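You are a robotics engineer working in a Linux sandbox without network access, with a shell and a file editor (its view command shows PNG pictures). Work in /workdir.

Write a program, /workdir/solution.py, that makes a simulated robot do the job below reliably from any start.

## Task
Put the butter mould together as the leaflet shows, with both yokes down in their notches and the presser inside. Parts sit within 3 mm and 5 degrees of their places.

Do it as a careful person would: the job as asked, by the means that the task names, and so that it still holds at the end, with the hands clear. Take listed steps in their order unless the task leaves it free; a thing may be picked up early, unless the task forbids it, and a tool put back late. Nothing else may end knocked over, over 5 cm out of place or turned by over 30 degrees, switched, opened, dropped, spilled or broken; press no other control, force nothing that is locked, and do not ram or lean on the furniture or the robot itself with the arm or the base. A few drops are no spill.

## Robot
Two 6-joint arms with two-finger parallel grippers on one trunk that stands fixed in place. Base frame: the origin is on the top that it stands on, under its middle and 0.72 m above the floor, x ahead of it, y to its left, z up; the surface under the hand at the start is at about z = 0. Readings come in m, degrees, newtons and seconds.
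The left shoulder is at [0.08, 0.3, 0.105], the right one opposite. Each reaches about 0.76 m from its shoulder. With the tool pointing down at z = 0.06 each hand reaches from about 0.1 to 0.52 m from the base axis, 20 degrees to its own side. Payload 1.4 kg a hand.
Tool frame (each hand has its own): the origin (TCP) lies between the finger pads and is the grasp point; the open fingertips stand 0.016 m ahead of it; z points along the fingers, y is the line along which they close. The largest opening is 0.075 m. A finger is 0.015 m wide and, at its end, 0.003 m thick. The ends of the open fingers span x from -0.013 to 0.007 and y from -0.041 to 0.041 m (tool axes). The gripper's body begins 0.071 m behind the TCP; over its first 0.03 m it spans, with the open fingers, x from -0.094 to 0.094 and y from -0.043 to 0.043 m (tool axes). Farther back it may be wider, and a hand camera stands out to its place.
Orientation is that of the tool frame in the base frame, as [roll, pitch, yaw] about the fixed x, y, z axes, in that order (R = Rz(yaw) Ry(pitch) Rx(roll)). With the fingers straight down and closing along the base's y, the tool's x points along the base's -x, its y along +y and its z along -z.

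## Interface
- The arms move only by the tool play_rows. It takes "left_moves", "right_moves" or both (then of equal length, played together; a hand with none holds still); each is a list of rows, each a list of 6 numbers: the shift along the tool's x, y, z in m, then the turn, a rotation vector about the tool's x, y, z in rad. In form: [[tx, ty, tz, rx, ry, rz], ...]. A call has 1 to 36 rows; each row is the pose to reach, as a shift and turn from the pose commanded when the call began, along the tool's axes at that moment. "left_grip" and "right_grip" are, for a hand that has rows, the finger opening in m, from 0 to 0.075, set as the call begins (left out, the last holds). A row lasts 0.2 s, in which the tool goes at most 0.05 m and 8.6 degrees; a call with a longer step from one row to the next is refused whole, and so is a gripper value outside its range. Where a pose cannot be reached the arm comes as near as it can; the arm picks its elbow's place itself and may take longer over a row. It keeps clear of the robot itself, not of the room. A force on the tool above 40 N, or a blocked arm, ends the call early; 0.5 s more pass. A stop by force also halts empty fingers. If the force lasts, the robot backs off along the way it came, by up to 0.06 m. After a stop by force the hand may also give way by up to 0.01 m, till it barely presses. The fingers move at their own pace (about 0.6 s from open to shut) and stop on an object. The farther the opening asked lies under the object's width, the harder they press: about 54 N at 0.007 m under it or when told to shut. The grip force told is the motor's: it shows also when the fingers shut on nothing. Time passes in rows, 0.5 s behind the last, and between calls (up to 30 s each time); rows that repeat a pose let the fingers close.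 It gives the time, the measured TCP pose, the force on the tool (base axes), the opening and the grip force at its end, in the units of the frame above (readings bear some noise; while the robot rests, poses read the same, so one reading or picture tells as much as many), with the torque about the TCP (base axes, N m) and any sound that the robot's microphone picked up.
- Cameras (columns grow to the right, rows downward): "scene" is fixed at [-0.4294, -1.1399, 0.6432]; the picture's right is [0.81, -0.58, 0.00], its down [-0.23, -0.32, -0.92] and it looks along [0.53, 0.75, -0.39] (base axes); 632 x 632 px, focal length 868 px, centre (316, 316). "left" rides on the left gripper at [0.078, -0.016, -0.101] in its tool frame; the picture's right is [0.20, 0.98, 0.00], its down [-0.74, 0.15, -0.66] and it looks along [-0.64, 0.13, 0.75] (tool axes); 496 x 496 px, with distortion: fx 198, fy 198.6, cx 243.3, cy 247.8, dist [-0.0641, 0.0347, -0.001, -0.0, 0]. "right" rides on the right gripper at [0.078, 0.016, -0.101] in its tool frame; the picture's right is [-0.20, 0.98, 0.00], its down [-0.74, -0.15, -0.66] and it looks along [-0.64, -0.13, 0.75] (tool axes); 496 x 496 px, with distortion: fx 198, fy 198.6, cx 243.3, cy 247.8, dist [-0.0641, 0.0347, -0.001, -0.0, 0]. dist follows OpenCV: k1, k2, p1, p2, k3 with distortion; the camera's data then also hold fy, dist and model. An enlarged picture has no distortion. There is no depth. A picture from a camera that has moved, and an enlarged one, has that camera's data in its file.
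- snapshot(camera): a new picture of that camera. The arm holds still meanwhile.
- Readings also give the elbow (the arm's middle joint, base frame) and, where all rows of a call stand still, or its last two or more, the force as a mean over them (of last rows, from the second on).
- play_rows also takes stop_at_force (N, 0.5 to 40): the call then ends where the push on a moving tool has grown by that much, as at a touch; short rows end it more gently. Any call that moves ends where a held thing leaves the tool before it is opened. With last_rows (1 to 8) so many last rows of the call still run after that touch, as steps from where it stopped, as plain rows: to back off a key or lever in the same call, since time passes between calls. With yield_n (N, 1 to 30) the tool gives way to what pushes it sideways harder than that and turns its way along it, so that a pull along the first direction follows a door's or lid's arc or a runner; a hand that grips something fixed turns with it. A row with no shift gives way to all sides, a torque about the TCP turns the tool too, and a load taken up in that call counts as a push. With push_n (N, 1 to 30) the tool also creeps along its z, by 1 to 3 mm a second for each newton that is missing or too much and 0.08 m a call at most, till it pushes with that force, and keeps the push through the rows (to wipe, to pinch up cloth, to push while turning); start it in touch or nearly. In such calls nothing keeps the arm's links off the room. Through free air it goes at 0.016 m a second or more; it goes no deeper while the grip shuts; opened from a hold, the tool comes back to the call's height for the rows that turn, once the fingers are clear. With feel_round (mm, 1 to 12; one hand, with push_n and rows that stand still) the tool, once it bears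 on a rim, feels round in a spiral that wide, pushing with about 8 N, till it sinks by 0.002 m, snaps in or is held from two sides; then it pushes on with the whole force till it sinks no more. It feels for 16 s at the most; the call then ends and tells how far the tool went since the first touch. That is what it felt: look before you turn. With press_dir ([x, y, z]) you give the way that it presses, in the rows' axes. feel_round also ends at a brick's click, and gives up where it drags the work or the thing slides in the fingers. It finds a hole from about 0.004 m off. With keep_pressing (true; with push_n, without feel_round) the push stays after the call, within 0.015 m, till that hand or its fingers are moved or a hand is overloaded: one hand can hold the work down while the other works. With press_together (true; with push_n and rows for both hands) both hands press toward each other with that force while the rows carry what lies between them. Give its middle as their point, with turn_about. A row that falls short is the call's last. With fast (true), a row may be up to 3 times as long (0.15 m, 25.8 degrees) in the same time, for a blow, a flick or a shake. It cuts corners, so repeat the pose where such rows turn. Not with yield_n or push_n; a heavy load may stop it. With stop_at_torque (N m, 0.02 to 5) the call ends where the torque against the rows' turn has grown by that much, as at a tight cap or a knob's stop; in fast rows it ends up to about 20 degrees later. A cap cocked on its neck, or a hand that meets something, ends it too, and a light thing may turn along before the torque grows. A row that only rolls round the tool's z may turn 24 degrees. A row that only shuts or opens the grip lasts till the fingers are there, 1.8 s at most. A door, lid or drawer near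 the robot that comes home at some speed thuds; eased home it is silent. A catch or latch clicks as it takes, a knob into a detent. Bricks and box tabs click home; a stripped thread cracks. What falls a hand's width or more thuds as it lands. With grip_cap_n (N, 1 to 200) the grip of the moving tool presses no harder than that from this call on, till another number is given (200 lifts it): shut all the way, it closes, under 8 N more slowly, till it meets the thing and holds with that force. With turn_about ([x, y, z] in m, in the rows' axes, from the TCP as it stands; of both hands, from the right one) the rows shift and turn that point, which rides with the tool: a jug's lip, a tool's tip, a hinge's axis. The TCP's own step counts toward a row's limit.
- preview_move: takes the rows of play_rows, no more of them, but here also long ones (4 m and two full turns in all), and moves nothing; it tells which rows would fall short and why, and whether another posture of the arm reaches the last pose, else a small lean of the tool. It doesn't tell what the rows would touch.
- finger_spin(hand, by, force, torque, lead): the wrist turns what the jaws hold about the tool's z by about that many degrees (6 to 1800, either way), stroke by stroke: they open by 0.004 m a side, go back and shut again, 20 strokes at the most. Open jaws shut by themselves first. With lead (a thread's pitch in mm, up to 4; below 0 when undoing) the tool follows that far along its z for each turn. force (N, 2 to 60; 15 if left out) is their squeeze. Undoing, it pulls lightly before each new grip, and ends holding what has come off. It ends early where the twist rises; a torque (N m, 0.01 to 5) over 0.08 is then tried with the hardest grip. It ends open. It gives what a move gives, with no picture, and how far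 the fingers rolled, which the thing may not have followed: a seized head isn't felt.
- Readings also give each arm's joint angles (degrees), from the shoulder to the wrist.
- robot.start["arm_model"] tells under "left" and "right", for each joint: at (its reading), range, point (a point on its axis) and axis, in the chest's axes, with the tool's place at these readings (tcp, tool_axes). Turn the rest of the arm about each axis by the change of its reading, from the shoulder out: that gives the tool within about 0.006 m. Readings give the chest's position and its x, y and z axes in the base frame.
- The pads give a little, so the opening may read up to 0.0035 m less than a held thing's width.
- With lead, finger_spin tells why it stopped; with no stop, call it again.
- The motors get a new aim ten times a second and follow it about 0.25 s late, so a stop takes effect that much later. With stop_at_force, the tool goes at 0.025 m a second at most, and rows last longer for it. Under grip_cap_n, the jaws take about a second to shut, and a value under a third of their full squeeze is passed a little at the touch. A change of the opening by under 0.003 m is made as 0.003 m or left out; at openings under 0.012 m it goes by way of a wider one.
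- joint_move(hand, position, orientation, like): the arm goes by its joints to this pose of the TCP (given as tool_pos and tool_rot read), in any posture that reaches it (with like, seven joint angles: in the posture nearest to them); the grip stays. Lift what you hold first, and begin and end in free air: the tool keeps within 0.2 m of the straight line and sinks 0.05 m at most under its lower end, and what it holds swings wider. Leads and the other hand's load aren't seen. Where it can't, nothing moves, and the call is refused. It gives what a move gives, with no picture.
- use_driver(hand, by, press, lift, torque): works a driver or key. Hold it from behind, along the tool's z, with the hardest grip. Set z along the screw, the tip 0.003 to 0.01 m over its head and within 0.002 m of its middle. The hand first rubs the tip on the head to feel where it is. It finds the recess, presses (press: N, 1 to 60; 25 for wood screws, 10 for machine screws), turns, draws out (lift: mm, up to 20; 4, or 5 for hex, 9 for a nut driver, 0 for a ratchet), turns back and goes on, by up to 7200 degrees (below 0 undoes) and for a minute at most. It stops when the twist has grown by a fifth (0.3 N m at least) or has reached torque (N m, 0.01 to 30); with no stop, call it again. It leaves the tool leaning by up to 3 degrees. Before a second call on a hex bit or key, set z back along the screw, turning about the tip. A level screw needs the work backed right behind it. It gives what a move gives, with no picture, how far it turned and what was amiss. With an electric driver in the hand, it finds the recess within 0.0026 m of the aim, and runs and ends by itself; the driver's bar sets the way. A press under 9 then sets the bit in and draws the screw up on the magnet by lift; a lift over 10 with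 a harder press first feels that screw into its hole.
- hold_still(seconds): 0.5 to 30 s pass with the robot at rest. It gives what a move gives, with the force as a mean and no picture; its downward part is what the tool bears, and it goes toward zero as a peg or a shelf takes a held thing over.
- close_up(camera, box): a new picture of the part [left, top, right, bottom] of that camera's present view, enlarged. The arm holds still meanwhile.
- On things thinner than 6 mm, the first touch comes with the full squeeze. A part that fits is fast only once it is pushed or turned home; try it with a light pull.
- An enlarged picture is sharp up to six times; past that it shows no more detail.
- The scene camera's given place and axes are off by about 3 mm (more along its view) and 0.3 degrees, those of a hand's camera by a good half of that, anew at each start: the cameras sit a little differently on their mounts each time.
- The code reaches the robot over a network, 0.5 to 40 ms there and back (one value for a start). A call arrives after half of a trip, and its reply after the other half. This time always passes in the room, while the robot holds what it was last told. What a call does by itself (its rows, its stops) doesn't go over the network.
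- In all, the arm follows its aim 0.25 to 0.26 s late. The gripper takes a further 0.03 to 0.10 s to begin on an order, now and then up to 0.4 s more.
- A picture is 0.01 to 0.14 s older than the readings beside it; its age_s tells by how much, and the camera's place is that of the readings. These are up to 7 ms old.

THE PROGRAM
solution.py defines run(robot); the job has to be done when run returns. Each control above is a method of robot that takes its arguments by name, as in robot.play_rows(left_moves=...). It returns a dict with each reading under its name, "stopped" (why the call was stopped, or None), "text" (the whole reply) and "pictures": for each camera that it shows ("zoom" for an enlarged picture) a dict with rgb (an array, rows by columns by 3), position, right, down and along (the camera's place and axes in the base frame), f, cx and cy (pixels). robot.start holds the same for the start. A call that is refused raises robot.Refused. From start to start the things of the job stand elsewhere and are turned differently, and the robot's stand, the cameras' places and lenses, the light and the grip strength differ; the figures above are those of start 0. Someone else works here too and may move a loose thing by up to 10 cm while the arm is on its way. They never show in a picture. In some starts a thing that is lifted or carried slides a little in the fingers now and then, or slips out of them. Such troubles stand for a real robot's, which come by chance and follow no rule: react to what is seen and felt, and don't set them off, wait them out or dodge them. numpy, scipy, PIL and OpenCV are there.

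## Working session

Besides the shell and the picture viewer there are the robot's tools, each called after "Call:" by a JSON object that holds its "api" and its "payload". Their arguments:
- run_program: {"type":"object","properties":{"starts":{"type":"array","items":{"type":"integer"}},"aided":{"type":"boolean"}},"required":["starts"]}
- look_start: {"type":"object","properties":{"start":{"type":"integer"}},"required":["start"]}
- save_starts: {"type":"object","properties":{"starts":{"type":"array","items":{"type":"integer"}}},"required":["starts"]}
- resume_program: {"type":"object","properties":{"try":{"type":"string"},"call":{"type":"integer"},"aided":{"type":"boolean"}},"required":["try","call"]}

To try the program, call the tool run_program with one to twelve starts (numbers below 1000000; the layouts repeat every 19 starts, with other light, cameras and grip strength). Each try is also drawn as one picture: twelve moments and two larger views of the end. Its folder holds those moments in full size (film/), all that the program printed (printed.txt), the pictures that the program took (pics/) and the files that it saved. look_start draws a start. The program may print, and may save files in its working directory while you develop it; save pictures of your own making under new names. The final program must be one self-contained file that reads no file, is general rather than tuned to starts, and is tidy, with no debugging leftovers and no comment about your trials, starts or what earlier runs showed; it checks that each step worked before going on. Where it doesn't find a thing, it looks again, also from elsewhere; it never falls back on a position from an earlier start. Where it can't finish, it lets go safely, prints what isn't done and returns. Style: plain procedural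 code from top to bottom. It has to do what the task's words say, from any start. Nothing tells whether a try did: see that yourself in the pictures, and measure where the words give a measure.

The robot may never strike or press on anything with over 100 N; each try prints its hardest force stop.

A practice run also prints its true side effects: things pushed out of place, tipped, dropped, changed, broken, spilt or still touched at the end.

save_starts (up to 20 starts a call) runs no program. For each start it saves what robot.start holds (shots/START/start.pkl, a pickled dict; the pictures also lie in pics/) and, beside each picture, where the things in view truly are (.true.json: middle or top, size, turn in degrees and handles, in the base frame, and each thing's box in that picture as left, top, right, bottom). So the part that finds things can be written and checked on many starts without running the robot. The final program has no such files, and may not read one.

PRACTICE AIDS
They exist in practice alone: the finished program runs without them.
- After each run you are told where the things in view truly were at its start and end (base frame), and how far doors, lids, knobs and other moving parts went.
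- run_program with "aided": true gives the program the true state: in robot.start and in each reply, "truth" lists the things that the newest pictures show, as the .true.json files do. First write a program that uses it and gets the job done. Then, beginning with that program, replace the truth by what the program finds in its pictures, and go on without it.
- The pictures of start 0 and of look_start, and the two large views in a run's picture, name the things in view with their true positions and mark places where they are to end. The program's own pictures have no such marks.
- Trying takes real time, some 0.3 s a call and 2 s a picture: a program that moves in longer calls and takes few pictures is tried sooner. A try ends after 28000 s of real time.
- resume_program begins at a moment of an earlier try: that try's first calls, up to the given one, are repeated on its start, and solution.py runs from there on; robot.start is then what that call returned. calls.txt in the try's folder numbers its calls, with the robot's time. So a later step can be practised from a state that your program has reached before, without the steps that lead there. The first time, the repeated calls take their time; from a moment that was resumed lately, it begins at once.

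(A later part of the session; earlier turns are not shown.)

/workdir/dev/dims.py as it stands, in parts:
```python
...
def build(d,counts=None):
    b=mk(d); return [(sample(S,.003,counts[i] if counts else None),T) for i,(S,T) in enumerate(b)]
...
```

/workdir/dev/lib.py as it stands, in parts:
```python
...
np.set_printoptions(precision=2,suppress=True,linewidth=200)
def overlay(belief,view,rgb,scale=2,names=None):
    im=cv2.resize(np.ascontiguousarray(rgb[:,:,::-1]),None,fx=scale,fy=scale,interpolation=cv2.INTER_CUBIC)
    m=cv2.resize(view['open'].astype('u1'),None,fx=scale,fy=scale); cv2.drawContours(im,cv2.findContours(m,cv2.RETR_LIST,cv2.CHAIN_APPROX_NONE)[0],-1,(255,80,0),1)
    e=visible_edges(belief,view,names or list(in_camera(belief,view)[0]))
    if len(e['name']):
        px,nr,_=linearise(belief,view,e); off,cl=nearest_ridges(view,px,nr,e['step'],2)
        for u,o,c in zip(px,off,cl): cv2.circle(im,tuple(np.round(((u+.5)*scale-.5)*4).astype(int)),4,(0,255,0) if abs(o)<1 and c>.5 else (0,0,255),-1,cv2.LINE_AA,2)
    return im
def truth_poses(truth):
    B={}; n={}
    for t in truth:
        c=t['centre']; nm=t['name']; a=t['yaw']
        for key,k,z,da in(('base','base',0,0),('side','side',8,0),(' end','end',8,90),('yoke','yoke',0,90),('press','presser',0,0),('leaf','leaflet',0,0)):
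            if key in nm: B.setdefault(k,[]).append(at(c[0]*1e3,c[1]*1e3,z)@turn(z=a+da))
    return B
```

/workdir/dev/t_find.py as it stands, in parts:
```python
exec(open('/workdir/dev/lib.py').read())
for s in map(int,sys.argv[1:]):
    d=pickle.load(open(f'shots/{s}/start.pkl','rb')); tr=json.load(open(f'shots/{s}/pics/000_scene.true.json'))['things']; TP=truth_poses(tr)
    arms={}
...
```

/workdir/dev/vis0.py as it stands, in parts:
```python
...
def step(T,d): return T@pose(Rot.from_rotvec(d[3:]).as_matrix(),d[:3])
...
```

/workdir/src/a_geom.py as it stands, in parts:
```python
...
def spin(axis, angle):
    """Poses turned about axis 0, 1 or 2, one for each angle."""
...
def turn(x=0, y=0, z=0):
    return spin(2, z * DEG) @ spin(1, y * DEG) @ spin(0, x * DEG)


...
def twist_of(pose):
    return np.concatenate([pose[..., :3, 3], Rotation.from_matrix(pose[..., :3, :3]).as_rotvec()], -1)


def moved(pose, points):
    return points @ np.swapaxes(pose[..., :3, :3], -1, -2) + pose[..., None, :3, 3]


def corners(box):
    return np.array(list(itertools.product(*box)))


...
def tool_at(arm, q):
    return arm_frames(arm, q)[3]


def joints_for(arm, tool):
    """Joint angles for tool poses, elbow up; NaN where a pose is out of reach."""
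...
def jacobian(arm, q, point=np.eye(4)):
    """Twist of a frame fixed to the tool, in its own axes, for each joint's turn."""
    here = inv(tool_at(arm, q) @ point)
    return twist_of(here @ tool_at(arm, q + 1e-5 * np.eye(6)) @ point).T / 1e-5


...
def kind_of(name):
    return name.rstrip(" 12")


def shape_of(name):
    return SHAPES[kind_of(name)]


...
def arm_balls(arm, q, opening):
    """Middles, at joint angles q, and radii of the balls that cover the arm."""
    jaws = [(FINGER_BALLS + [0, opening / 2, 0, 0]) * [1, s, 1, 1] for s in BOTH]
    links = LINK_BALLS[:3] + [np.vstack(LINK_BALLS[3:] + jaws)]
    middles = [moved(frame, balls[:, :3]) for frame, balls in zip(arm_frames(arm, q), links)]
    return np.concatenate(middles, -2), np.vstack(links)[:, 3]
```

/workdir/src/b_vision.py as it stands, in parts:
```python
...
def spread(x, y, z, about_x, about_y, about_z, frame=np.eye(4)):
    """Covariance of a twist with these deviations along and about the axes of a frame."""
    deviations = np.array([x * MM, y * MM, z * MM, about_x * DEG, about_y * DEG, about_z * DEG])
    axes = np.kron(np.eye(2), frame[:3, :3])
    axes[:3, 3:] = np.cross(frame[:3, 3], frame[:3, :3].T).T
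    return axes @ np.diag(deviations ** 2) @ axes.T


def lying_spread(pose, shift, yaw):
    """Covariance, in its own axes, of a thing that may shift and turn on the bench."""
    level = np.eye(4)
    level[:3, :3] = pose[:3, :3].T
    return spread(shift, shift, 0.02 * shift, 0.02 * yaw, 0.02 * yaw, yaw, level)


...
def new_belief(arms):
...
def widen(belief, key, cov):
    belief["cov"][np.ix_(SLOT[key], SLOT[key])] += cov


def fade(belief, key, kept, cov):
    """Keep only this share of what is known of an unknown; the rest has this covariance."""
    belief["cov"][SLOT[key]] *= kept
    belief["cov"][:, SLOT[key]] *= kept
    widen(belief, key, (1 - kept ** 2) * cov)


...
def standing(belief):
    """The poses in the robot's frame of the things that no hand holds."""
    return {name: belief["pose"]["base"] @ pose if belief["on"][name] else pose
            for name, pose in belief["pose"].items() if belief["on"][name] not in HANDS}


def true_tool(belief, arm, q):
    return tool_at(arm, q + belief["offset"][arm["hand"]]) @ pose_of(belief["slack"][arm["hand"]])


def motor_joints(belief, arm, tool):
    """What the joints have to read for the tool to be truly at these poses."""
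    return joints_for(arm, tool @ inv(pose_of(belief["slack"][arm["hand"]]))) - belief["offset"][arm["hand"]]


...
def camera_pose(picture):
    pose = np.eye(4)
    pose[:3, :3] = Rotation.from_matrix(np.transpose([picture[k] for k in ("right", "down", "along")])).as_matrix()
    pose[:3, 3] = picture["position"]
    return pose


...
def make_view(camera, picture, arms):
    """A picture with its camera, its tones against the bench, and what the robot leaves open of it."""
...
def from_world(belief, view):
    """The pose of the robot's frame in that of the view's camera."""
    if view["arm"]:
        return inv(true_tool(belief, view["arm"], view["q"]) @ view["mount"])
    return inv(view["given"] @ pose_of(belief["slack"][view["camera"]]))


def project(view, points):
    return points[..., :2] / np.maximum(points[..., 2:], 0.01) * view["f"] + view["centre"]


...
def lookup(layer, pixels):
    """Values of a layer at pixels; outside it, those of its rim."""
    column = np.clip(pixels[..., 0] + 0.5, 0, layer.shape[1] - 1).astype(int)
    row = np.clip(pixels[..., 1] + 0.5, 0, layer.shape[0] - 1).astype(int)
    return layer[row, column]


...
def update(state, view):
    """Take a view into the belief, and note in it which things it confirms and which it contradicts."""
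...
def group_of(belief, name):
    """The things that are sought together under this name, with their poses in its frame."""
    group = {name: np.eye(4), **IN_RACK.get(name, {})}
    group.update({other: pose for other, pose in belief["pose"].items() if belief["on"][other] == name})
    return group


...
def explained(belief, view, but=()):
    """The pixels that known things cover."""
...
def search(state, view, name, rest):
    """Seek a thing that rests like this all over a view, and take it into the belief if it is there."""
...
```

View /workdir/dev/f0.png

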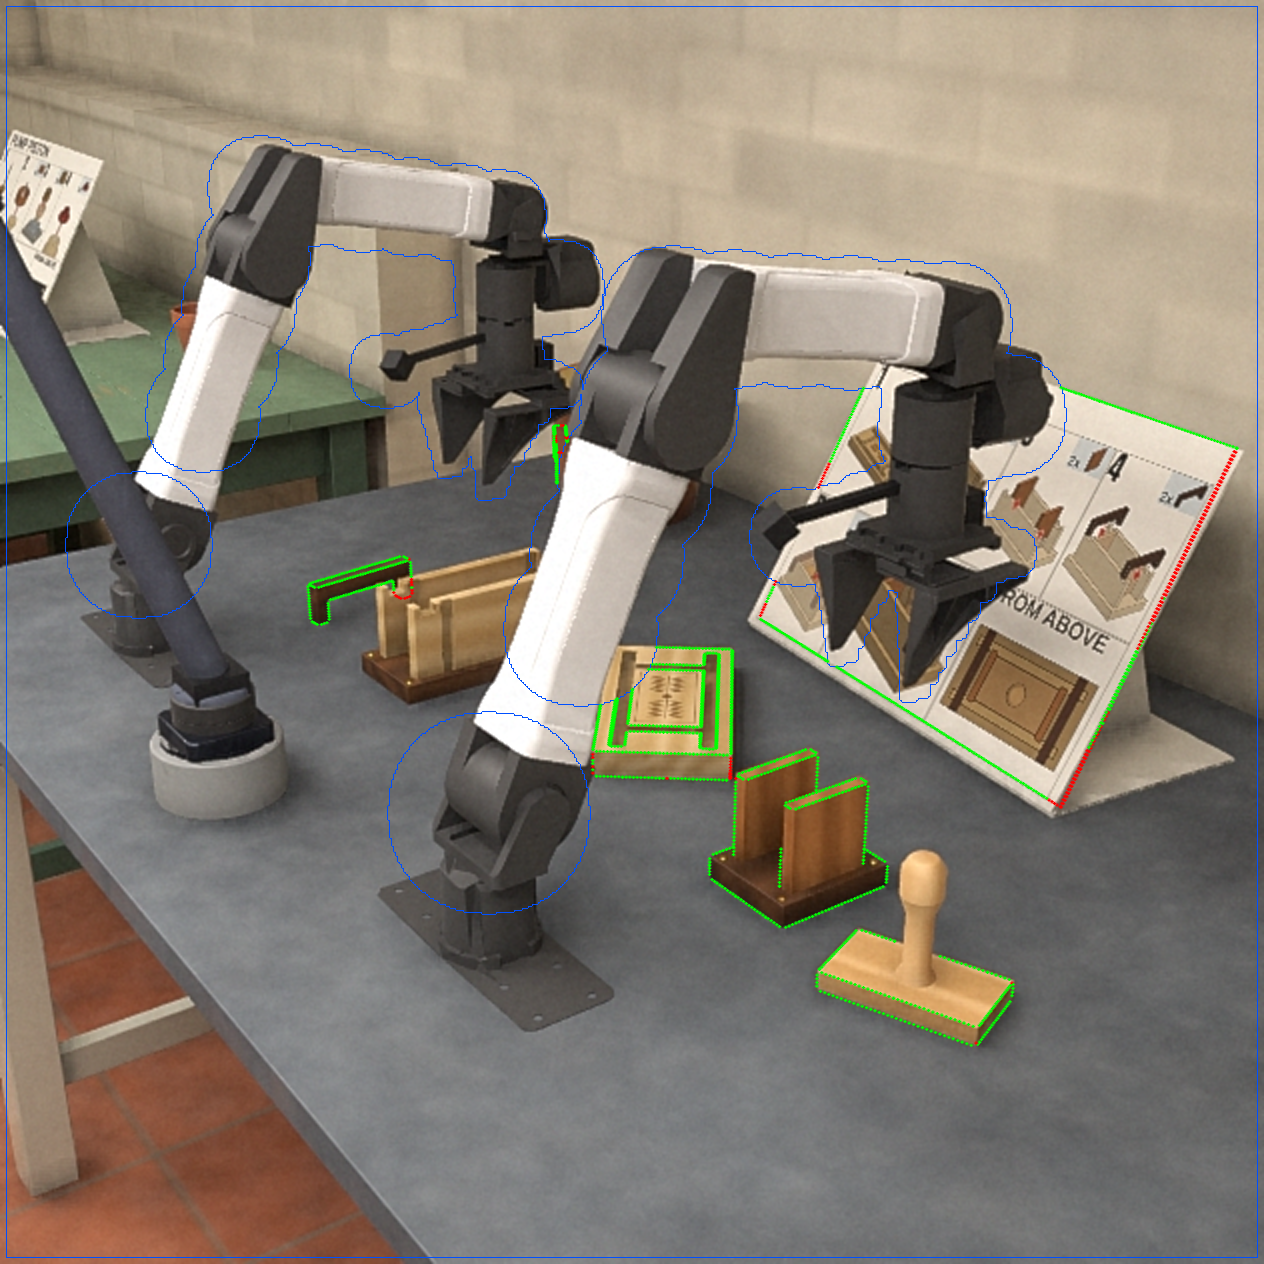

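```bash
cd /workdir && cat > src/c_motion.py <<'EOF'


# ------------------------------------------------------------------ motion
# An arm's "q" is what its joints read and its "aim" what they are told. A
# joint only moves once its aim leads it by its friction's worth.

FRICTION = np.array([0.38, 1.4, 0.85, 0.62, 0.75, 0.6]) * DEG
OPEN = 0.075


def tool_reading(reply, hand):
    return at(*np.divide(reply[hand + "_tool_pos"], MM)) @ turn(*reply[hand + "_tool_rot"])


def take_readings(arm, reply):
    arm["q"] = joints_for(arm, tool_reading(reply, arm["hand"]))
    arm["width"] = reply[arm["hand"] + "_grip_width"]


def new_arm(start, hand):
    foot = np.array(start["arm_model"][hand]["point"][0]) * [1, 1, 0] + start["chest position"]
    arm = {"hand": hand, "foot": at(*foot / MM), "load": None, "pictured": None,
           "lag": {1: FRICTION.copy(), -1: FRICTION.copy()},
           "mount": inv(tool_reading(start, hand)) @ camera_pose(start["pictures"][hand])}
    take_readings(arm, start)
    return arm


def anchor(state, arm):
    """Aim the arm at the pose that it has, so that its aim is known."""
    arm["aim"] = arm["q"].clip(JOINT_LOW, JOINT_HIGH)
    tool = tool_at(arm, arm["aim"])
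    angles = Rotation.from_matrix(tool[:3, :3]).as_euler("xyz", degrees=True)
    take_readings(arm, state["robot"].joint_move(hand=arm["hand"], position=tool[:3, 3].tolist(),
                                                 orientation=angles.tolist()))


def stepped(arm, path, pace):
    """A path of joint angles after its first, in steps no longer than this share of a row's limit."""
    steps = []
    for a, b in zip(path[:-1], path[1:]):
        tools = tool_at(arm, np.linspace(a, b, 9))
        twists = 8 * twist_of(inv(tools[:-1]) @ tools[1:])
        rows = max(norm(twists[:, :3], axis=1).max() / 0.047, norm(twists[:, 3:], axis=1).max() / (8 * DEG))
        steps += list(np.linspace(a, b, int(rows / pace) + 2)[1:])
    return np.array(steps)


def play(state, arm, aims, opening=None):
    """Send the aim through these joint angles, a row each. False if the arm was stopped."""
    hand = arm["hand"]
    aims = np.clip(aims, JOINT_LOW, JOINT_HIGH)
    aims = stepped(arm, [arm["aim"], *aims[np.isfinite(tool_reach(arm, aims))]], 1)
    grip = {} if opening is None else {hand + "_grip": float(opening)}
    for first in range(0, len(aims), 36):
        part = aims[first:first + 36]
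        rows = twist_of(inv(tool_at(arm, arm["aim"])) @ tool_at(arm, part))
        reply = state["robot"].play_rows(**{hand + "_moves": rows.tolist()}, **grip)
        arm["aim"] = part[-1]
        take_readings(arm, reply)
        if reply["stopped"] or "short" in reply["text"]:
            anchor(state, arm)
        if reply["stopped"]:
            return False
    return True


def leading(arm, path):
    """The aims that take the joints along a path in spite of their friction."""
    way = (np.diff([arm["q"], *path], axis=0) / (0.04 * DEG)).clip(-1, 1)
    return path + way * np.where(way > 0, arm["lag"][1], arm["lag"][-1])


def glide(state, arm, path, pace, opening=None):
    """Move through free air along a path of joint angles, and learn how far the joints trail their aim."""
    path = stepped(arm, [arm["q"], *path], pace)
    aims = leading(arm, path)
    if not play(state, arm, [*aims, aims[-1]], opening):
        return False
    stretch = path[-1] - path[max(len(path) - 4, 0)]
    for way, lag in arm["lag"].items():
        moving = (way * stretch > 1.2 * DEG) & (way * (aims[-1] - path[-1]) > 0)
        lag += 0.3 * moving * ((way * (arm["aim"] - arm["q"])).clip(0, 2.2 * FRICTION) - lag)
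    return True


def settle(state, arm, tool, point, tolerance):
    """Bring the tool to a pose by small moves of the joints that are worth it.

    The tolerance holds for a frame that is fixed to the tool. Gives the error that is left there, in tolerances.
    """
    tolerance = np.array(tolerance) * ([MM] * 3 + [DEG] * 3)
    for moves_left in range(4, -1, -1):
        error = twist_of(inv(true_tool(state["belief"], arm, arm["q"]) @ point) @ tool @ point) / tolerance
        if np.abs(error).max() < 1 or not moves_left:
            break
        slope = jacobian(arm, arm["q"], point) / tolerance[:, None]
        scatter = (norm(slope, axis=0) * 0.22 * FRICTION) ** 2
        room = JOINT_LOW - arm["q"], JOINT_HIGH - arm["q"]
        options = []
        for moving in itertools.product((0, 1), repeat=6):
            change = (np.linalg.lstsq(slope * moving, error, rcond=None)[0] * moving).clip(*room)
            options.append((norm(slope @ change - error) ** 2 + scatter @ moving, tuple(change)))
        change = np.array(min(options)[1])
        if not change.any():
            break
        aim = leading(arm, [arm["q"] + change])[0]
        play(state, arm, [*np.linspace(arm["aim"], aim, 4)[1:], aim])
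    return np.abs(error).max()


def set_fingers(state, arm, opening):
    play(state, arm, [arm["aim"]] * 4, opening)


def relax(state, arm):
    """Take the strain off what the hand holds or touches."""
    play(state, arm, np.linspace(arm["aim"], arm["q"], 4)[1:])


def look(state, camera):
    """Take a picture into the belief, allowing for what may have changed since the last one."""
    belief, arm = state["belief"], state["arms"].get(camera)
    if arm:
        height, width = state["robot"].start["pictures"][camera]["rgb"].shape[:2]
        picture = state["robot"].close_up(camera=camera, box=[0, 0, width, height])["pictures"]["zoom"]
        if arm["pictured"] is not None:
            kept = np.exp(-0.005 - norm(arm["q"] - arm["pictured"]) / (60 * DEG))
            belief["slack"][camera] *= kept
            fade(belief, (camera, "slack"), kept, SLACK)
        arm["pictured"] = arm["q"]
    else:
        picture = state["robot"].snapshot(camera=camera)["pictures"][camera]
    for name, pose in belief["pose"].items():
        if belief["on"][name] == camera:
            widen(belief, name, spread(1.5, 0.3, 1.5, 0.5, 2, 0.5, inv(pose)))
        elif belief["on"][name] is None and "rack" not in name:
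            widen(belief, name, lying_spread(pose, 0.3, 0.2))
    view = make_view(camera, picture, state["arms"])
    update(state, view)
    return view
EOF
sed -i 's/    aims = np.clip(aims, JOINT_LOW, JOINT_HIGH)\n//' src/c_motion.py
python3 - <<'EOF'
p='/workdir/src/c_motion.py'; s=open(p).read()
s=s.replace('''    aims = np.clip(aims, JOINT_LOW, JOINT_HIGH)
    aims = stepped(arm, [arm["aim"], *aims[np.isfinite(tool_reach(arm, aims))]], 1)
''','''    aims = stepped(arm, [arm["aim"], *np.clip(aims, JOINT_LOW, JOINT_HIGH)], 1)
''')
open(p,'w').write(s)
EOF
cat > src/d_plan.py <<'EOF'


# --------------------------------------------------------------- obstacles

CELL = 0.01
FAR_BENCH = np.arange(0.45, 0.85, CELL), np.arange(-0.85, 0.85, CELL)
CLUTTER_HEIGHT = 0.16


def note_bench(state, view):
    """Note which cells of the bench's far part a view shows bare, and which covered by something unknown."""
    belief = state["belief"]
    pixels = project(view, moved(from_world(belief, view), corners([*FAR_BENCH, [0]])))
    known = cv2.dilate(explained(belief, view).astype(np.uint8), np.ones((9, 9), np.uint8)) > 0
    shown = lookup(view["open"] & ~known, pixels)
    bright, red = lookup(view["tones"], pixels).T
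    bare = (np.abs(red) < 0.17) & (bright < 0.3)
    state["bare"] = state["bare"] | shown & bare
    state["covered"] = state["covered"] | shown & ~bare
    blocked = (state["covered"] & ~state["bare"]).reshape(len(FAR_BENCH[0]), -1).astype(np.uint8)
    blocked = cv2.morphologyEx(blocked, cv2.MORPH_OPEN, np.ones((3, 3), np.uint8))
    blocked[-1] = 1
    state["free"] = distance_transform_edt(1 - blocked) * CELL


def obstacles(state, arm, but):
    """Boxes, as pose and half sizes, for the things and the robot's own posts."""
    posts = [(at(z=250), [60, 60, 250]), (arm["foot"] @ at(z=-50), [50, 50, 60])]
    posts += [(other["foot"] @ at(z=150), [75, 75, 260]) for other in state["arms"].values() if other is not arm]
    boxes = [(pose, np.array(half) * MM) for pose, half in posts]
    for name, pose in standing(state["belief"]).items():
        if name not in but:
            for box in shape_of(name)["hull"]:
                boxes.append((pose @ at(*box.mean(1) / MM), np.ptp(box, axis=1) / 2 + 8 * MM * (name == "leaflet")))
    return boxes


def distances(state, boxes, points):
    """How far points are from the nearest box or unknown thing."""
    flat = points.reshape(-1, 3)
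    cells = (flat[:, [1, 0]] - [FAR_BENCH[1][0], FAR_BENCH[0][0]]) / CELL
    aside = lookup(state["free"], cells) + (FAR_BENCH[0][0] - flat[:, 0]).clip(0) - 15 * MM
    nearest = np.hypot(aside.clip(0), (flat[:, 2] - CLUTTER_HEIGHT).clip(0))
    flat = flat.astype(np.float32).T
    for pose, half in boxes:
        local = inv(pose).astype(np.float32)
        beyond = np.abs(local[:3, :3] @ flat + local[:3, 3:]) - half[:, None].astype(np.float32)
        nearest = np.minimum(nearest, norm(beyond.clip(0), axis=0) + beyond.max(0).clip(None, 0))
    return nearest.reshape(points.shape[:-1])


def clearance(state, arm, q, opening, load=None, but=()):
    """At each of these joint readings, the gap between the arm, with any points that it carries, and the room."""
    points, radii = arm_balls(arm, q + state["belief"]["offset"][arm["hand"]], opening)
    if load is not None:
        points = np.concatenate([points, moved(true_tool(state["belief"], arm, q), load)], -2)
        radii = np.r_[radii, np.zeros(len(load))]
    return (np.minimum(distances(state, obstacles(state, arm, but), points), points[..., 2]) - radii).min(-1)


def load_points(state, arm):
    name = arm["load"]
    return moved(state["belief"]["pose"][name], shape_of(name)["skin"]) if name else None


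# ------------------------------------------------------------------ travel

def lifted(arm, q):
    """Joint angles with the tool above its pose at q, nearer to the shoulder or not."""
    tool = tool_at(arm, q)
    inward = (arm["foot"] - tool)[:2, 3]
    shifts = [at(*inward / norm(inward) * back, up) for up in (0, 30, 60, 100, 150) for back in (0, 40, 90) if up >= back / 2]
    options = joints_for(arm, np.array(shifts) @ tool).clip(JOINT_LOW + 2 * DEG, JOINT_HIGH - 2 * DEG)
    return [q, *options[np.isfinite(options).all(1)][1:]]


def route(state, arm, goal, opening):
    """The joint angles through which the arm best gets to a goal clear of everything; None if there is no way."""
    load = load_points(state, arm)

    def gaps(a, b):
        line = np.vstack([a, stepped(arm, [a, b], 0.35)])
        return clearance(state, arm, line, opening, load)

    def leads_out(end, via):
        line = gaps(end, via)
        return line.min() > min(line[0] - 2 * MM, 15 * MM)

    starts, ends = ([via for via in lifted(arm, end) if leads_out(end, via)] for end in (arm["q"], goal))
    pairs = sorted(itertools.product(starts, ends), key=lambda pair: norm(pair[0] - arm["q"]) + norm(pair[1] - goal))
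    best, best_gap = None, 6 * MM
    for a, b in pairs:
        if clearance(state, arm, np.array([a, b]), opening, load).min() > best_gap:
            gap = gaps(a, b).min()
            if gap > best_gap:
                best, best_gap = [a, b, goal], gap
            if gap > 35 * MM:
                break
    return best


# ------------------------------------------------------------------ grasps
# For each kind of part: its thickness between the fingers, the opening that
# the fingers come and go with, and how far they rise from it.

GRIPS = {"side": (12, 30, 60), "end": (10, 28, 60), "yoke": (14, 30, 40), "presser": (26, 46, 52)}


def grasps(kind):
    """Poses of the tool in a part's frame, and what each costs."""
    spins = range(0, 360, 20) if kind == "presser" else (0, 180)
    shifts = {"side": (0, -25, 25), "end": (0, -7, 7), "yoke": (0,), "presser": (0,)}[kind]
    poses, costs = [], []
    for about, shift, tilt in itertools.product(spins, shifts, range(-40, 41, 8)):
        tip = 16 * np.cos(tilt * DEG) + 4 * abs(np.sin(tilt * DEG))
        height = {"side": 52, "end": 54, "yoke": 28 + tip, "presser": 86}[kind]
        poses.append(at(shift, 0, height) @ turn(y=180 + tilt, z=about))
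        costs.append((tilt / 35) ** 2 + 0.5 * (shift != 0))
    return np.array(poses), np.array(costs)


def reach_cost(state, arm, tools, room=3 * DEG):
    """For paths of tool poses: their joint readings and a cost that grows toward the limits of reach."""
    q = motor_joints(state["belief"], arm, tools)
    spare = np.nan_to_num(np.minimum(q - JOINT_LOW, JOINT_HIGH - q), nan=-1).min((-1, -2))
    stretch = np.nan_to_num((55 - q[..., 2].min(-1) / DEG).clip(0) / 15)
    return q, np.where(spare > room, 3 * DEG / spare.clip(DEG) + stretch ** 2, np.inf)


def path_cost(state, arm, tools, opening, but=(), room=3 * DEG):
    """The cost of reach and of narrow gaps for paths of tool poses; infinite where one cannot be taken."""
    q, cost = reach_cost(state, arm, tools, room)
    for i in np.flatnonzero(np.isfinite(cost)):
        gap = clearance(state, arm, q[i], opening, but=but).min()
        cost[i] += 4 * MM / gap if gap > room / DEG * MM / 2 else np.inf
    return cost


def approach(kind, pose):
    """The poses through which a part is taken from a pose, or set down at it, from the top down."""
    return np.array([at(z=GRIPS[kind][2] * share) for share in (1, 0.66, 0.33, 0)]) @ pose[..., None, :, :]


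def taking_cost(state, arm, name, pose, holds):
    """For each grasp, the cost of coming down on a part at this pose."""
    kind = kind_of(name)
    return path_cost(state, arm, approach(kind, pose) @ holds[:, None], GRIPS[kind][1] * MM, [name])


def body_clear(kind, holds):
    """Which grasps keep all of the hand but the fingers off the part itself."""
    balls = LINK_BALLS[3]
    beyond = np.abs(moved(holds, balls[:, :3])[:, :, None] - SHAPES[kind]["hull"].mean(2)) - np.ptp(SHAPES[kind]["hull"], axis=2) / 2
    return (norm(beyond.clip(0), axis=3).min(2) - balls[:, 3]).min(1) > 8 * MM


# -------------------------------------------------------------- ways to fit
# The fits are closer than the arm is exact. So each part comes in askew and
# off to one side, and is then drawn against what it has to lie along. A way is
# a point of the part and that point's steps from its place: x, y, z, turns
# about x, y, z, and the rows that the step takes.

WAYS = {
    # A lower corner dips into the groove and is drawn to the groove's wall and end.
    "side": ((92, 6, 0), [(-6, -4, 24, -6, 2.5, 0, 0), (-6, -4, 4, -6, 2.5, 0, 7), (-2, 12, 4, -6, 2.5, 0, 6),
                          (14, 12, 2, -5, 2.5, 0, 5), (8, 8, -3, -3, -1, 0, 6), (0, 0, -8, 0, 0, 0, 5)]),
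    # The end goes down across the gap and is twisted straight; the sides give way and close on it.
    "end": ((0, 0, 0), [(0, 0, 88, 0, 0, 48, 0), (0, 0, 64, 0, 0, 48, 6), (0, 0, 64, 0, 0, -7, 14),
                        (0, 0, 64, 0, 0, 0, 3), (0, 0, 14, 0, 0, 0, 10), (0, 0, -8, 0, 0, 0, 6)]),
    # One leg hooks behind a side, the other follows, and the bar slides along the sides into the notches.
    "yoke": ((42.5, 0, 0), [(6, -7, 43, 0, 11, 0, 0), (6, -7, 22, 0, 11, 0, 6), (-4, -7, 22, 0, 11, 0, 4),
                            (-3, -7, 18, 0, 0, 0, 5), (0, -7, 3, -6, 0, 0, 6), (0, 12, 2, -6, 0, 0, 8),
                            (0, 0, -7, 0, 0, 0, 5)]),
    # A corner dips into the mould and is drawn into the mould's corner.
    "presser": ((54, 29, 0), [(-6, -6, 80, -9, 5, 0, 0), (-6, -6, 60, -9, 5, 0, 6), (4, 4, 60, -9, 5, 0, 4),
                              (3, 3, 52, 0, 0, 0, 6), (0, 0, 40, 0, 0, 0, 3), (0, 0, -6, 0, 0, 0, 9)]),
}


def way_poses(kind, mirror, every_row=False):
    """The poses of a part, in the frame of its place, along its way mirrored in x and y."""
    point, steps = WAYS[kind]
    sx, sy = mirror
    point = at(*np.multiply(point, (sx, sy, 1)))
    steps = np.array(steps) * (sx, sy, 1, sy, sx, sx * sy, 1)
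    if every_row:
        steps = np.vstack([np.linspace(a, b, int(b[6]) + 1)[1:] for a, b in zip(steps[:-1], steps[1:])])
    else:
        steps[:, 2] = steps[:, 2].clip(0)
    return np.array([point @ at(*step[:3]) @ turn(*step[3:6]) @ inv(point) for step in steps])


def free_seats(state, kind):
    """The places in the base's frame, with each way round, that are still empty for this kind."""
    belief = state["belief"]
    taken = [pose[:3, 3] for name, pose in belief["pose"].items() if belief["on"][name] == "base" and kind_of(name) == kind]
    return [seat @ same for seat in SEATS[kind] for same in SAME[kind]
            if all(norm(seat[:3, 3] - place) > 0.02 for place in taken)]


def fitting_costs(state, arm, name, holds, room=3 * DEG):
    """The choices of place and mirror for a part, and the cost of each with each grasp."""
    kind, base = kind_of(name), state["belief"]["pose"]["base"]
    choices = list(itertools.product(free_seats(state, kind), itertools.product(BOTH, repeat=2)))
    beside = [name] + (["end 1", "end 2"] if kind == "yoke" else [])
    costs = []
    for seat, mirror in choices:
        poses = np.concatenate([base @ seat @ way_poses(kind, mirror), approach(kind, base @ seat)[:2]])
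        costs.append(path_cost(state, arm, poses @ holds[:, None], (GRIPS[kind][0] + 4) * MM, beside, room))
    return choices, np.array(costs)


def resting_spots(state, arm, name):
    """Upright poses on the bench, with room around them, at which a part can wait for a new grasp."""
    spots = corners([np.arange(140, 480, 20), np.arange(-520, 521, 26), np.arange(0, 360, 20)])
    poses = np.array([at(x, y) for x, y, _ in spots]) @ spin(2, spots[:, 2] * DEG)
    box = shape_of(name)["bounds"]
    outline = corners([np.linspace(*box[0], 7), box[1], [0.015]])
    return poses[distances(state, obstacles(state, arm, [name]), moved(poses, outline)).min(1) > 30 * MM]


def best_spot(state, arm, name, holds, costs, onward):
    """Where to stand a part, held in one of these grasps, so that it can be taken anew and fitted.

    onward gives for each hand the cost of fitting with each of the kind's grasps. Gives cost, grasp's index and pose.
    """
    kind = kind_of(name)
    spots = resting_spots(state, arm, name)
    ends = approach(kind, spots)[:, [0, -1]]
    usual = grasps(kind)[0]

    def cheapest(options):
        options = sorted(options, key=lambda option: option[0])[:14]
        table = np.array([cost + reach_cost(state, who, ends @ hold)[1] for cost, who, hold, _ in options])
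        return table.min(0), [options[i] for i in table.argmin(0)]

    down = [(cost, arm, holds[i], i) for i, cost in enumerate(costs) if np.isfinite(cost)]
    up = [(cost, state["arms"][hand], usual[i], i) for hand in onward for i, cost in enumerate(onward[hand]) if np.isfinite(cost)]
    best = np.inf, None, None
    if down and up and len(spots):
        (down_cost, down), (up_cost, up) = cheapest(down), cheapest(up)
        total = down_cost + up_cost + norm((spots - state["belief"]["pose"]["base"])[:, :2, 3], axis=1)
        for i in np.argsort(total)[:60]:
            if total[i] < best[0]:
                cost = sum(cost + taking_cost(state, who, name, spots[i], hold[None])[0] for cost, who, hold, _ in (down[i], up[i]))
                best = min(best, (cost, down[i][3], spots[i]), key=lambda option: option[0])
    return best


def onward_costs(state, name):
    """For each hand, the cost of fitting a part with each of its kind's grasps."""
    holds, costs = grasps(kind_of(name))
    costs = np.where(body_clear(kind_of(name), holds), costs, np.inf)
    return {hand: costs + fitting_costs(state, arm, name, holds)[1].min(0) for hand, arm in state["arms"].items()}


def choose_grasp(state, names):
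    """The part, arm and grasp to go on with: one that allows fitting at once, or else standing the part nearer."""
    holds, own = grasps(kind_of(names[0]))
    own = np.where(body_clear(kind_of(names[0]), holds), own, np.inf)
    direct, detours = [], []
    onward = {name: onward_costs(state, name) for name in names}
    taking = {(name, hand): taking_cost(state, arm, name, state["belief"]["pose"][name], holds)
              for name in names for hand, arm in state["arms"].items()}
    for (name, hand), cost in taking.items():
        cost = cost + onward[name][hand]
        direct.append((cost.min(), name, hand, cost.argmin()))
    if min(direct)[0] > 6:
        for (name, hand), cost in taking.items():
            cost, index, _ = best_spot(state, state["arms"][hand], name, holds, cost + own, onward[name])
            detours.append((cost + 3, name, hand, index or 0))
    cost, name, hand, index = min(direct + detours)
    return (name, state["arms"][hand], holds[index]) if np.isfinite(cost) else None
EOF
cat > src/e_job.py <<'EOF'


# ------------------------------------------------------------------ survey

SOUGHT = ("base", "side rack", "end rack", "leaflet", "presser", "yoke 1", "yoke 2")


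def raised_joints(arm, outward):
    """The hand high above the bench, swung out to its own side by this many degrees."""
    return np.array([outward * np.sign(arm["foot"][1, 3]), -5, 92, 82, 0, 0]) * DEG


def park(state, arm):
    travel(state, arm, raised_joints(arm, 70))


def travel(state, arm, goal, opening=None):
    path = route(state, arm, goal, max(arm["width"], opening or 0))
    return path is not None and glide(state, arm, path, 0.55 if arm["load"] else 0.8, opening)


def forget(belief, name):
    for member in group_of(belief, name):
        del belief["pose"][member], belief["on"][member]


def survey(state):
    """Look over the bench from the scene camera and from both hands. True once every thing has been seen from a hand."""
    for arm in state["arms"].values():
        anchor(state, arm)
        glide(state, arm, [raised_joints(arm, 0), raised_joints(arm, 70)], 0.8)
    confirmed = set()
    stations = [("scene", 0)] + [(hand, outward) for hand in HANDS for outward in (-50, -15, 25)]
    stations += [(hand, outward) for hand in HANDS for outward in (-70, -32, 5, 50)]
    for count, (camera, outward) in enumerate(stations):
        if count >= 7 and confirmed >= set(SOUGHT):
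            break
        for hand, arm in state["arms"].items():
            if hand != camera and norm(arm["q"] - raised_joints(arm, 70)) > 10 * DEG:
                glide(state, arm, [raised_joints(arm, 70)], 0.8)
        if camera in HANDS:
            glide(state, state["arms"][camera], [raised_joints(state["arms"][camera], outward)], 0.8)
        view = look(state, camera)
        confirmed |= view["confirms"] if camera in HANDS else set()
        for name in SOUGHT:
            if name in view["denies"] - confirmed:
                forget(state["belief"], name)
        for name in SOUGHT:
            if name not in state["belief"]["pose"]:
                search(state, view, name, LEAFLET_LEAN if name == "leaflet" else np.eye(4))
        if camera in HANDS:
            note_bench(state, view)
    return confirmed >= set(SOUGHT)


def new_state(robot):
    arms = {hand: new_arm(robot.start, hand) for hand in HANDS}
    return {"robot": robot, "arms": arms, "belief": new_belief(arms), "rng": np.random.default_rng(0),
            "bare": False, "covered": False}
EOF
cat > dev/debug.py <<'EOF'


# ===== development patch =====
import time as _time, pickle as _pickle
np.set_printoptions(precision=1, suppress=True, linewidth=200)
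exec(open('/workdir/dev/overlay.py').read())
_look = look
_n = [0]
def look(state, camera):
    t = _time.time(); view = _look(state, camera); _n[0] += 1
    rgb = (view['colours'] - 12).clip(0, 255).astype('u1')
    cv2.imwrite('v%03d.jpg' % _n[0], overlay(state['belief'], view, rgb, 2 if rgb.shape[0] < 560 else 1.5))
    print('  look', _n[0], camera, '%.1fs' % (_time.time() - t), ' '.join('%s:%d/%.2f' % (k.replace(' ', ''), *v) for k, v in view['seen'].items() if v[0] > 20))
    state['last'] = view
    return view
def dump(state, name):
    _pickle.dump({k: v for k, v in state.items() if k not in ('robot', 'last')}, open(name + '.pkl', 'wb'))
def show(state):
    for n, T in standing(state['belief']).items():
        print('   ', n, T[:3, 3] * 1e3, Rotation.from_matrix(T[:3, :3]).as_euler('xyz', degrees=True))
EOF
python3 - <<'EOF'
s=open('/workdir/dev/lib.py').read()
i=s.index('def overlay'); j=s.index('def truth_poses')
open('/workdir/dev/overlay.py','w').write(s[i:j])
EOF
cat > dev/build.sh <<'EOF'
#!/bin/sh
# usage: build.sh [extra files]  -> solution.py
cd /workdir; cat src/*.py "$@" > solution.py; python3 -m py_compile solution.py && wc -l solution.py
EOF
chmod +x dev/build.sh
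cat > dev/x_survey.py <<'EOF'
def run(robot):
    state = new_state(robot); t=_time.time()
    print(survey(state), _time.time()-t); show(state); dump(state,'survey')
    print({h: np.degrees(o) for h,o in state['belief']['offset'].items()})
    print({h: (np.degrees(a['lag'][1]).round(2).tolist(),np.degrees(a['lag'][-1]).round(2).tolist()) for h,a in state['arms'].items()})
    cv2.imwrite('free.png', (state['free']*2000).clip(0,255).astype('u1')[::-1,::-1].repeat(4,0).repeat(4,1))
EOF
dev/build.sh dev/debug.py dev/x_survey.py
```

```text
1196 solution.py
```

Call:
{"api": "run_program", "payload": {"starts": [0,1], "aided": true}}

```text
start 0: the program ran to its end; ended at 39 s after 18 calls; force stops 0; side effects: none; picture: runs/008_start0/film.png
truly, at the start (base frame, m): carved mould base middle [0.352, -0.102, 0.011], turned 51.0 degrees; mould side middle [0.295, 0.118, 0.046], turned 0.0 degrees; mould end middle [0.275, -0.334, 0.046], turned -90.0 degrees; mould yoke middle [0.455, 0.16, 0.019], turned -36.0 degrees; mould side middle [0.295, 0.062, 0.046], turned 0.0 degrees; mould end middle [0.275, -0.386, 0.046], turned -90.0 degrees; mould yoke middle [0.257, 0.264, 0.019], turned 98.0 degrees; butter presser middle [0.248, -0.505, 0.05], turned 112.0 degrees; leaflet middle [0.608, -0.203, 0.133], turned -96.0 degrees; cream crock middle [0.635, 0.35, 0.075], turned -90.0 degrees; butter crock middle [0.645, -0.61, 0.045], turned -90.0 degrees
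truly, at the end (base frame, m): carved mould base middle [0.352, -0.102, 0.011], turned 51.0 degrees; mould side middle [0.295, 0.118, 0.046], turned 0.0 degrees; mould end middle [0.275, -0.334, 0.046], turned -90.0 degrees; mould yoke middle [0.455, 0.16, 0.019], turned -36.0 degrees; mould side middle [0.295, 0.062, 0.046], turned 0.0 degrees; mould end middle [0.275, -0.386, 0.046], turned -90.0 degrees; mould yoke middle [0.257, 0.264, 0.019], turned 98.0 degrees; butter presser middle [0.248, -0.505, 0.05], turned 112.0 degrees; leaflet middle [0.608, -0.203, 0.133], turned -96.0 degrees; butter crock middle [0.645, -0.61, 0.045], turned -90.0 degrees
  look 1 scene 0.5s 
  look 2 left 1.0s base:458/0.97 leaflet:107/1.00 presser:29/1.00 yoke1:134/0.99 yoke2:135/0.96
  look 3 left 0.9s base:403/0.93 leaflet:75/1.00 yoke1:167/0.99 yoke2:107/1.00 siderack:114/1.00 side1:180/0.92 side2:210/0.93
  look 4 left 0.7s yoke1:70/1.00 yoke2:84/1.00
  look 5 right 1.0s base:577/0.92 endrack:24/1.00 leaflet:80/1.00 yoke2:119/0.87 siderack:124/1.00 side1:104/0.80 side2:133/0.95
  look 6 right 1.0s base:686/0.99 endrack:92/0.98 end1:94/0.96 end2:95/0.94 leaflet:103/0.83 presser:52/0.81 yoke2:143/0.94 siderack:72/1.00 side1:53/0.94 side2:96/0.94
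  look 7 right 0.9s base:97/0.93 endrack:93/1.00 end1:100/0.69 end2:96/0.96 leaflet:83/0.87 presser:124/0.99
True 36.183922290802
    base [ 351.2 -101.6    0. ] [ 0.  -0.  51.4]
    end rack [ 274.4 -360.1    0. ] [-0.  0. -0.]
    end 1 [ 274.3 -333.9    7.9] [-0.  -0.   0.1]
    end 2 [ 274.1 -386.     8. ] [ 0.   0.  -0.5]
    leaflet [ 531.9 -187.7    0. ] [ 63.    0.  -96.4]
    presser [ 247.1 -505.3    0. ] [  0.   -0.  -68.8]
    yoke 1 [256.3 264.8  -0. ] [0. 0. 8.]
    yoke 2 [453.9 160.1  -0.1] [ 0. -0. 54.]
    side rack [293.8  90.3   0.1] [-0.   0.   0.1]
    side 1 [294.1 118.1   8. ] [ 0.   0.  -0.1]
    side 2 [294.1  61.8   8. ] [ 0.   0.  -0.1]
{'left': array([-0.7,  0.9, -1.2,  1.6, -1.2,  0.1]), 'right': array([ 0.2, -0.3,  0.6, -0.7,  0.1, -1.3]), 'scene': array([0., 0., 0., 0., 0., 0.])}
{'left': ([0.36, 1.4, 0.85, 0.62, 0.75, 0.6], [0.34, 1.4, 0.85, 0.62, 0.75, 0.6]), 'right': ([0.31, 1.4, 0.85, 0.62, 0.75, 0.6], [0.26, 1.4, 0.85, 0.62, 0.75, 0.6])}

start 1: the program ran to its end; ended at 39 s after 18 calls; force stops 0; side effects: none; picture: runs/008_start1/film.png
truly, at the start (base frame, m): carved mould base middle [0.379, 0.052, 0.011], turned -180.0 degrees; mould side middle [0.345, 0.268, 0.046], turned 0.0 degrees; mould end middle [0.325, -0.184, 0.046], turned -90.0 degrees; mould yoke middle [0.325, 0.373, 0.019], turned -76.0 degrees; mould side middle [0.345, 0.212, 0.046], turned 0.0 degrees; mould end middle [0.325, -0.236, 0.046], turned -90.0 degrees; mould yoke middle [0.148, 0.054, 0.019], turned 87.0 degrees; butter presser middle [0.412, -0.105, 0.05], turned 25.0 degrees; butter crock middle [0.695, -0.46, 0.045], turned -90.0 degrees; leaflet middle [0.669, 0.058, 0.133], turned -88.0 degrees; cream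 crock middle [0.685, 0.5, 0.075], turned -90.0 degrees
truly, at the end (base frame, m): carved mould base middle [0.379, 0.052, 0.011], turned -180.0 degrees; mould side middle [0.345, 0.268, 0.046], turned 0.0 degrees; mould end middle [0.325, -0.184, 0.046], turned -90.0 degrees; mould yoke middle [0.325, 0.373, 0.019], turned -76.0 degrees; mould side middle [0.345, 0.212, 0.046], turned 0.0 degrees; mould end middle [0.325, -0.236, 0.046], turned -90.0 degrees; mould yoke middle [0.148, 0.054, 0.019], turned 87.0 degrees; butter presser middle [0.412, -0.105, 0.05], turned 25.0 degrees
  look 1 scene 0.5s 
  look 2 left 1.2s base:476/0.90 siderack:184/0.93 side1:210/0.95 side2:229/0.90 leaflet:170/1.00 presser:166/0.99
  look 3 left 0.9s base:544/0.98 siderack:105/1.00 side1:280/0.89 side2:218/0.95 leaflet:166/1.00 presser:151/1.00 yoke1:149/0.97 yoke2:38/1.00
  look 4 left 0.9s siderack:89/0.99 side1:178/0.99 side2:114/0.97 leaflet:180/0.99 yoke1:110/1.00
  look 5 right 1.0s base:664/0.96 siderack:49/0.98 side2:22/0.91 endrack:97/1.00 end1:101/0.96 end2:96/0.92 leaflet:161/0.99 presser:105/1.00 yoke2:156/1.00
  look 6 right 0.9s base:653/0.97 siderack:51/1.00 side2:46/0.85 endrack:131/0.98 end1:95/0.83 end2:111/0.86 leaflet:126/1.00 presser:91/0.85
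  look 7 right 0.8s endrack:61/1.00 end1:22/1.00 end2:95/0.93 leaflet:115/0.86
True 37.76888704299927
    base [378.1  52.4   0. ] [0.  0.  0.3]
    side rack [343.6 240.8  -0. ] [-0.   0.   0.4]
    side 1 [343.4 268.4   8. ] [-0.  -0.   0.2]
    side 2 [343.3 212.2   7.9] [-0.   0.   0.2]
    end rack [ 324.5 -209.6    0. ] [-0.   0.   0.1]
    end 1 [ 324.1 -183.8    8. ] [-0.  -0.   0.8]
    end 2 [ 324.2 -235.7    8. ] [-0.  -0.   0.2]
    leaflet [574.7  55.7   0.1] [ 63.    0.  -87.8]
    presser [ 411.2 -104.2   -0.1] [-0.  -0.  25.1]
    yoke 1 [323.4 373.9  -0. ] [ 0.  -0.  14.6]
    yoke 2 [146.4  54.1   0. ] [-0.  -0.  -2.3]
{'left': array([ 0.4, -0.3, -0. ,  1.2, -0.2, -2.2]), 'right': array([ 0.8,  0.9, -0.8,  1.7,  0.9, -2.4]), 'scene': array([0., 0., 0., 0., 0., 0.])}
{'left': ([0.19, 1.4, 0.85, 0.62, 0.75, 0.6], [0.27, 1.4, 0.85, 0.62, 0.75, 0.6]), 'right': ([0.27, 1.4, 0.85, 0.62, 0.75, 0.6], [0.68, 1.4, 0.85, 0.62, 0.75, 0.6])}
```

```bash
cd /workdir && cat > dev/m.py <<'EOF'
import sys,cv2,numpy as np
# m.py out cols size files...
out,cols,size=sys.argv[1],int(sys.argv[2]),int(sys.argv[3])
ims=[]
for f in sys.argv[4:]:
    im=cv2.imread(f); k=size/max(im.shape[:2]); im=cv2.resize(im,None,fx=k,fy=k,interpolation=cv2.INTER_AREA)
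    c=np.zeros((size,size,3),'u1'); c[:im.shape[0],:im.shape[1]]=im[:size,:size]; cv2.putText(c,f.split('/')[-1],(4,16),0,.5,(0,255,255),1); ims.append(c)
while len(ims)%cols: ims.append(ims[0]*0)
cv2.imwrite(out,np.vstack([np.hstack(ims[i:i+cols]) for i in range(0,len(ims),cols)]))
EOF
d=runs/008_start0; python3 dev/m.py dev/a.png 2 700 $d/v003.jpg $d/v006.jpg $d/v004.jpg $d/free.png; cat $d/pics/*zoom.json | head -c 600; python3 -c "
import cv2,glob;print(cv2.imread(sorted(glob.glob('$d/pics/*zoom.png'))[0]).shape)"
```

```text
{"position": [0.1398, 0.1795, 0.2812], "right": [0.6198, 0.783, -0.0533], "down": [0.5123, -0.3523, 0.7832], "along": [0.5944, -0.5127, -0.6195], "f": 195.4, "cx": 243.8, "cy": 246.9, "age_s": 0.042}{"position": [0.1988, 0.2473, 0.2785], "right": [0.0665, 0.9975, -0.0255], "down": [0.6293, -0.0221, 0.7768], "along": [0.7743, -0.0677, -0.6292], "f": 195.4, "cx": 243.8, "cy": 246.9, "age_s": 0.038}{"position": [0.199, 0.3475, 0.282], "right": [-0.5901, 0.8062, -0.0425], "down": [0.4743, 0.3889, 0.7898], "along": [0.6532, 0.4459, -0.6119], "f": 195.4, "cx": 243.8, "cy": 246.9, "age_s": 0.048}{"po(496, 496, 3)
```

View /workdir/dev/a.png

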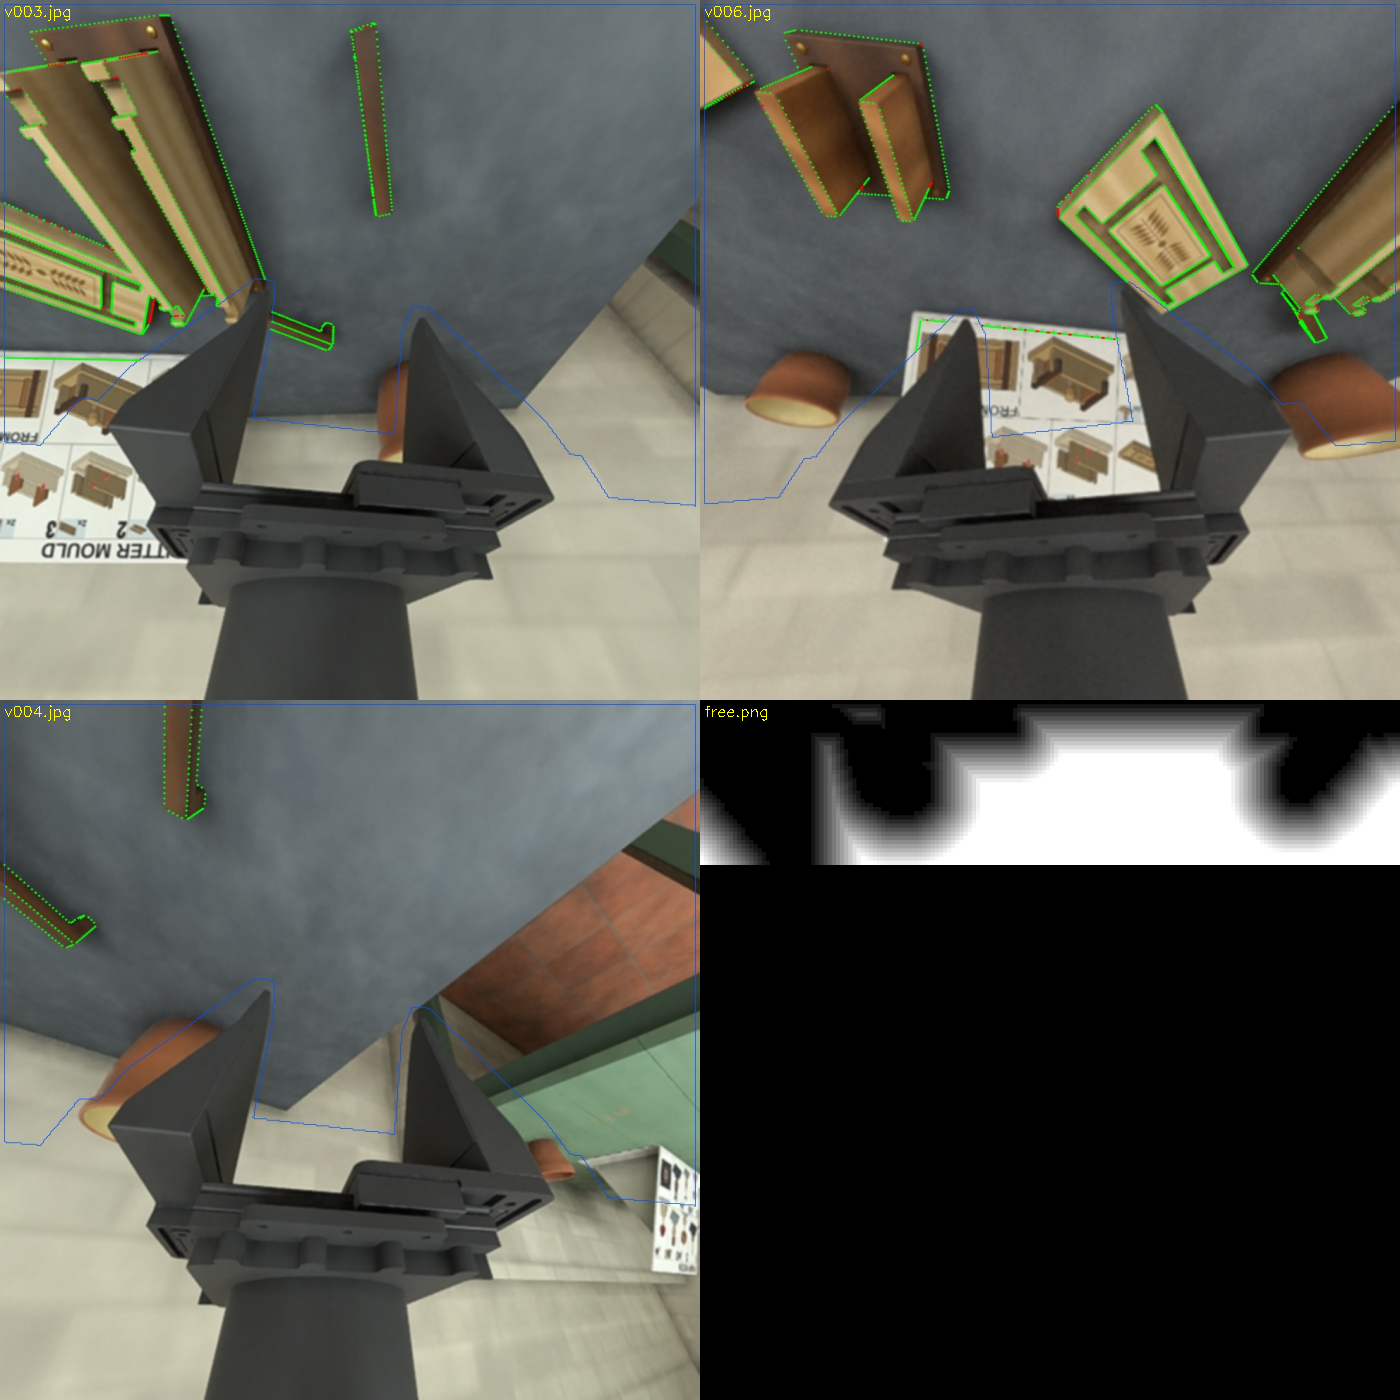

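```bash
cd /workdir && cat > dev/t_leaf.py <<'EOF'
exec(open('/workdir/dev/lib.py').read())
out=[]
for s in (2,0,13,7):
    d=pickle.load(open(f'shots/{s}/start.pkl','rb')); tr=json.load(open(f'shots/{s}/pics/000_scene.true.json'))['things']; TP=truth_poses(tr)
    arms={h:new_arm(d,h) for h in HANDS}
    b=new_belief(arms); v=make_view('scene',d['pictures']['scene'],arms)
    for k,L in TP.items():
        if k=='leaflet': continue
        for i,T in enumerate(L): put(b,k+(' %d'%(i+1) if k in('side','end','yoke') else ''),T,lying_spread(T,.4,.4))
    st={'belief':b,'rng':np.random.default_rng(0)}; update(st,v)
    T=TP['leaflet'][0]@at(0,-96.5,0)@turn(x=63)
    P=project(v,moved(from_world(st['belief'],v)@T,np.array([[-.21,0,0],[.21,0,0],[.21,.297,0],[-.21,.297,0]])))
    im=cv2.resize(d['pictures']['scene']['rgb'][:,:,::-1].copy(),None,fx=3,fy=3,interpolation=cv2.INTER_CUBIC)
    P=(P+.5)*3-.5; cv2.polylines(im,[P.round().astype(np.int32)],True,(0,0,255),1)
    lo=(P.min(0)-30).clip(0).astype(int); hi=(P.max(0)+30).astype(int)
    cv2.imwrite(f'dev/l{s}.png',im[lo[1]:hi[1],lo[0]:hi[0]])
EOF
python3 dev/t_leaf.py && python3 dev/m.py dev/a.png 2 700 dev/l2.png dev/l0.png dev/l13.png dev/l7.png
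```

```text
(no output)
```

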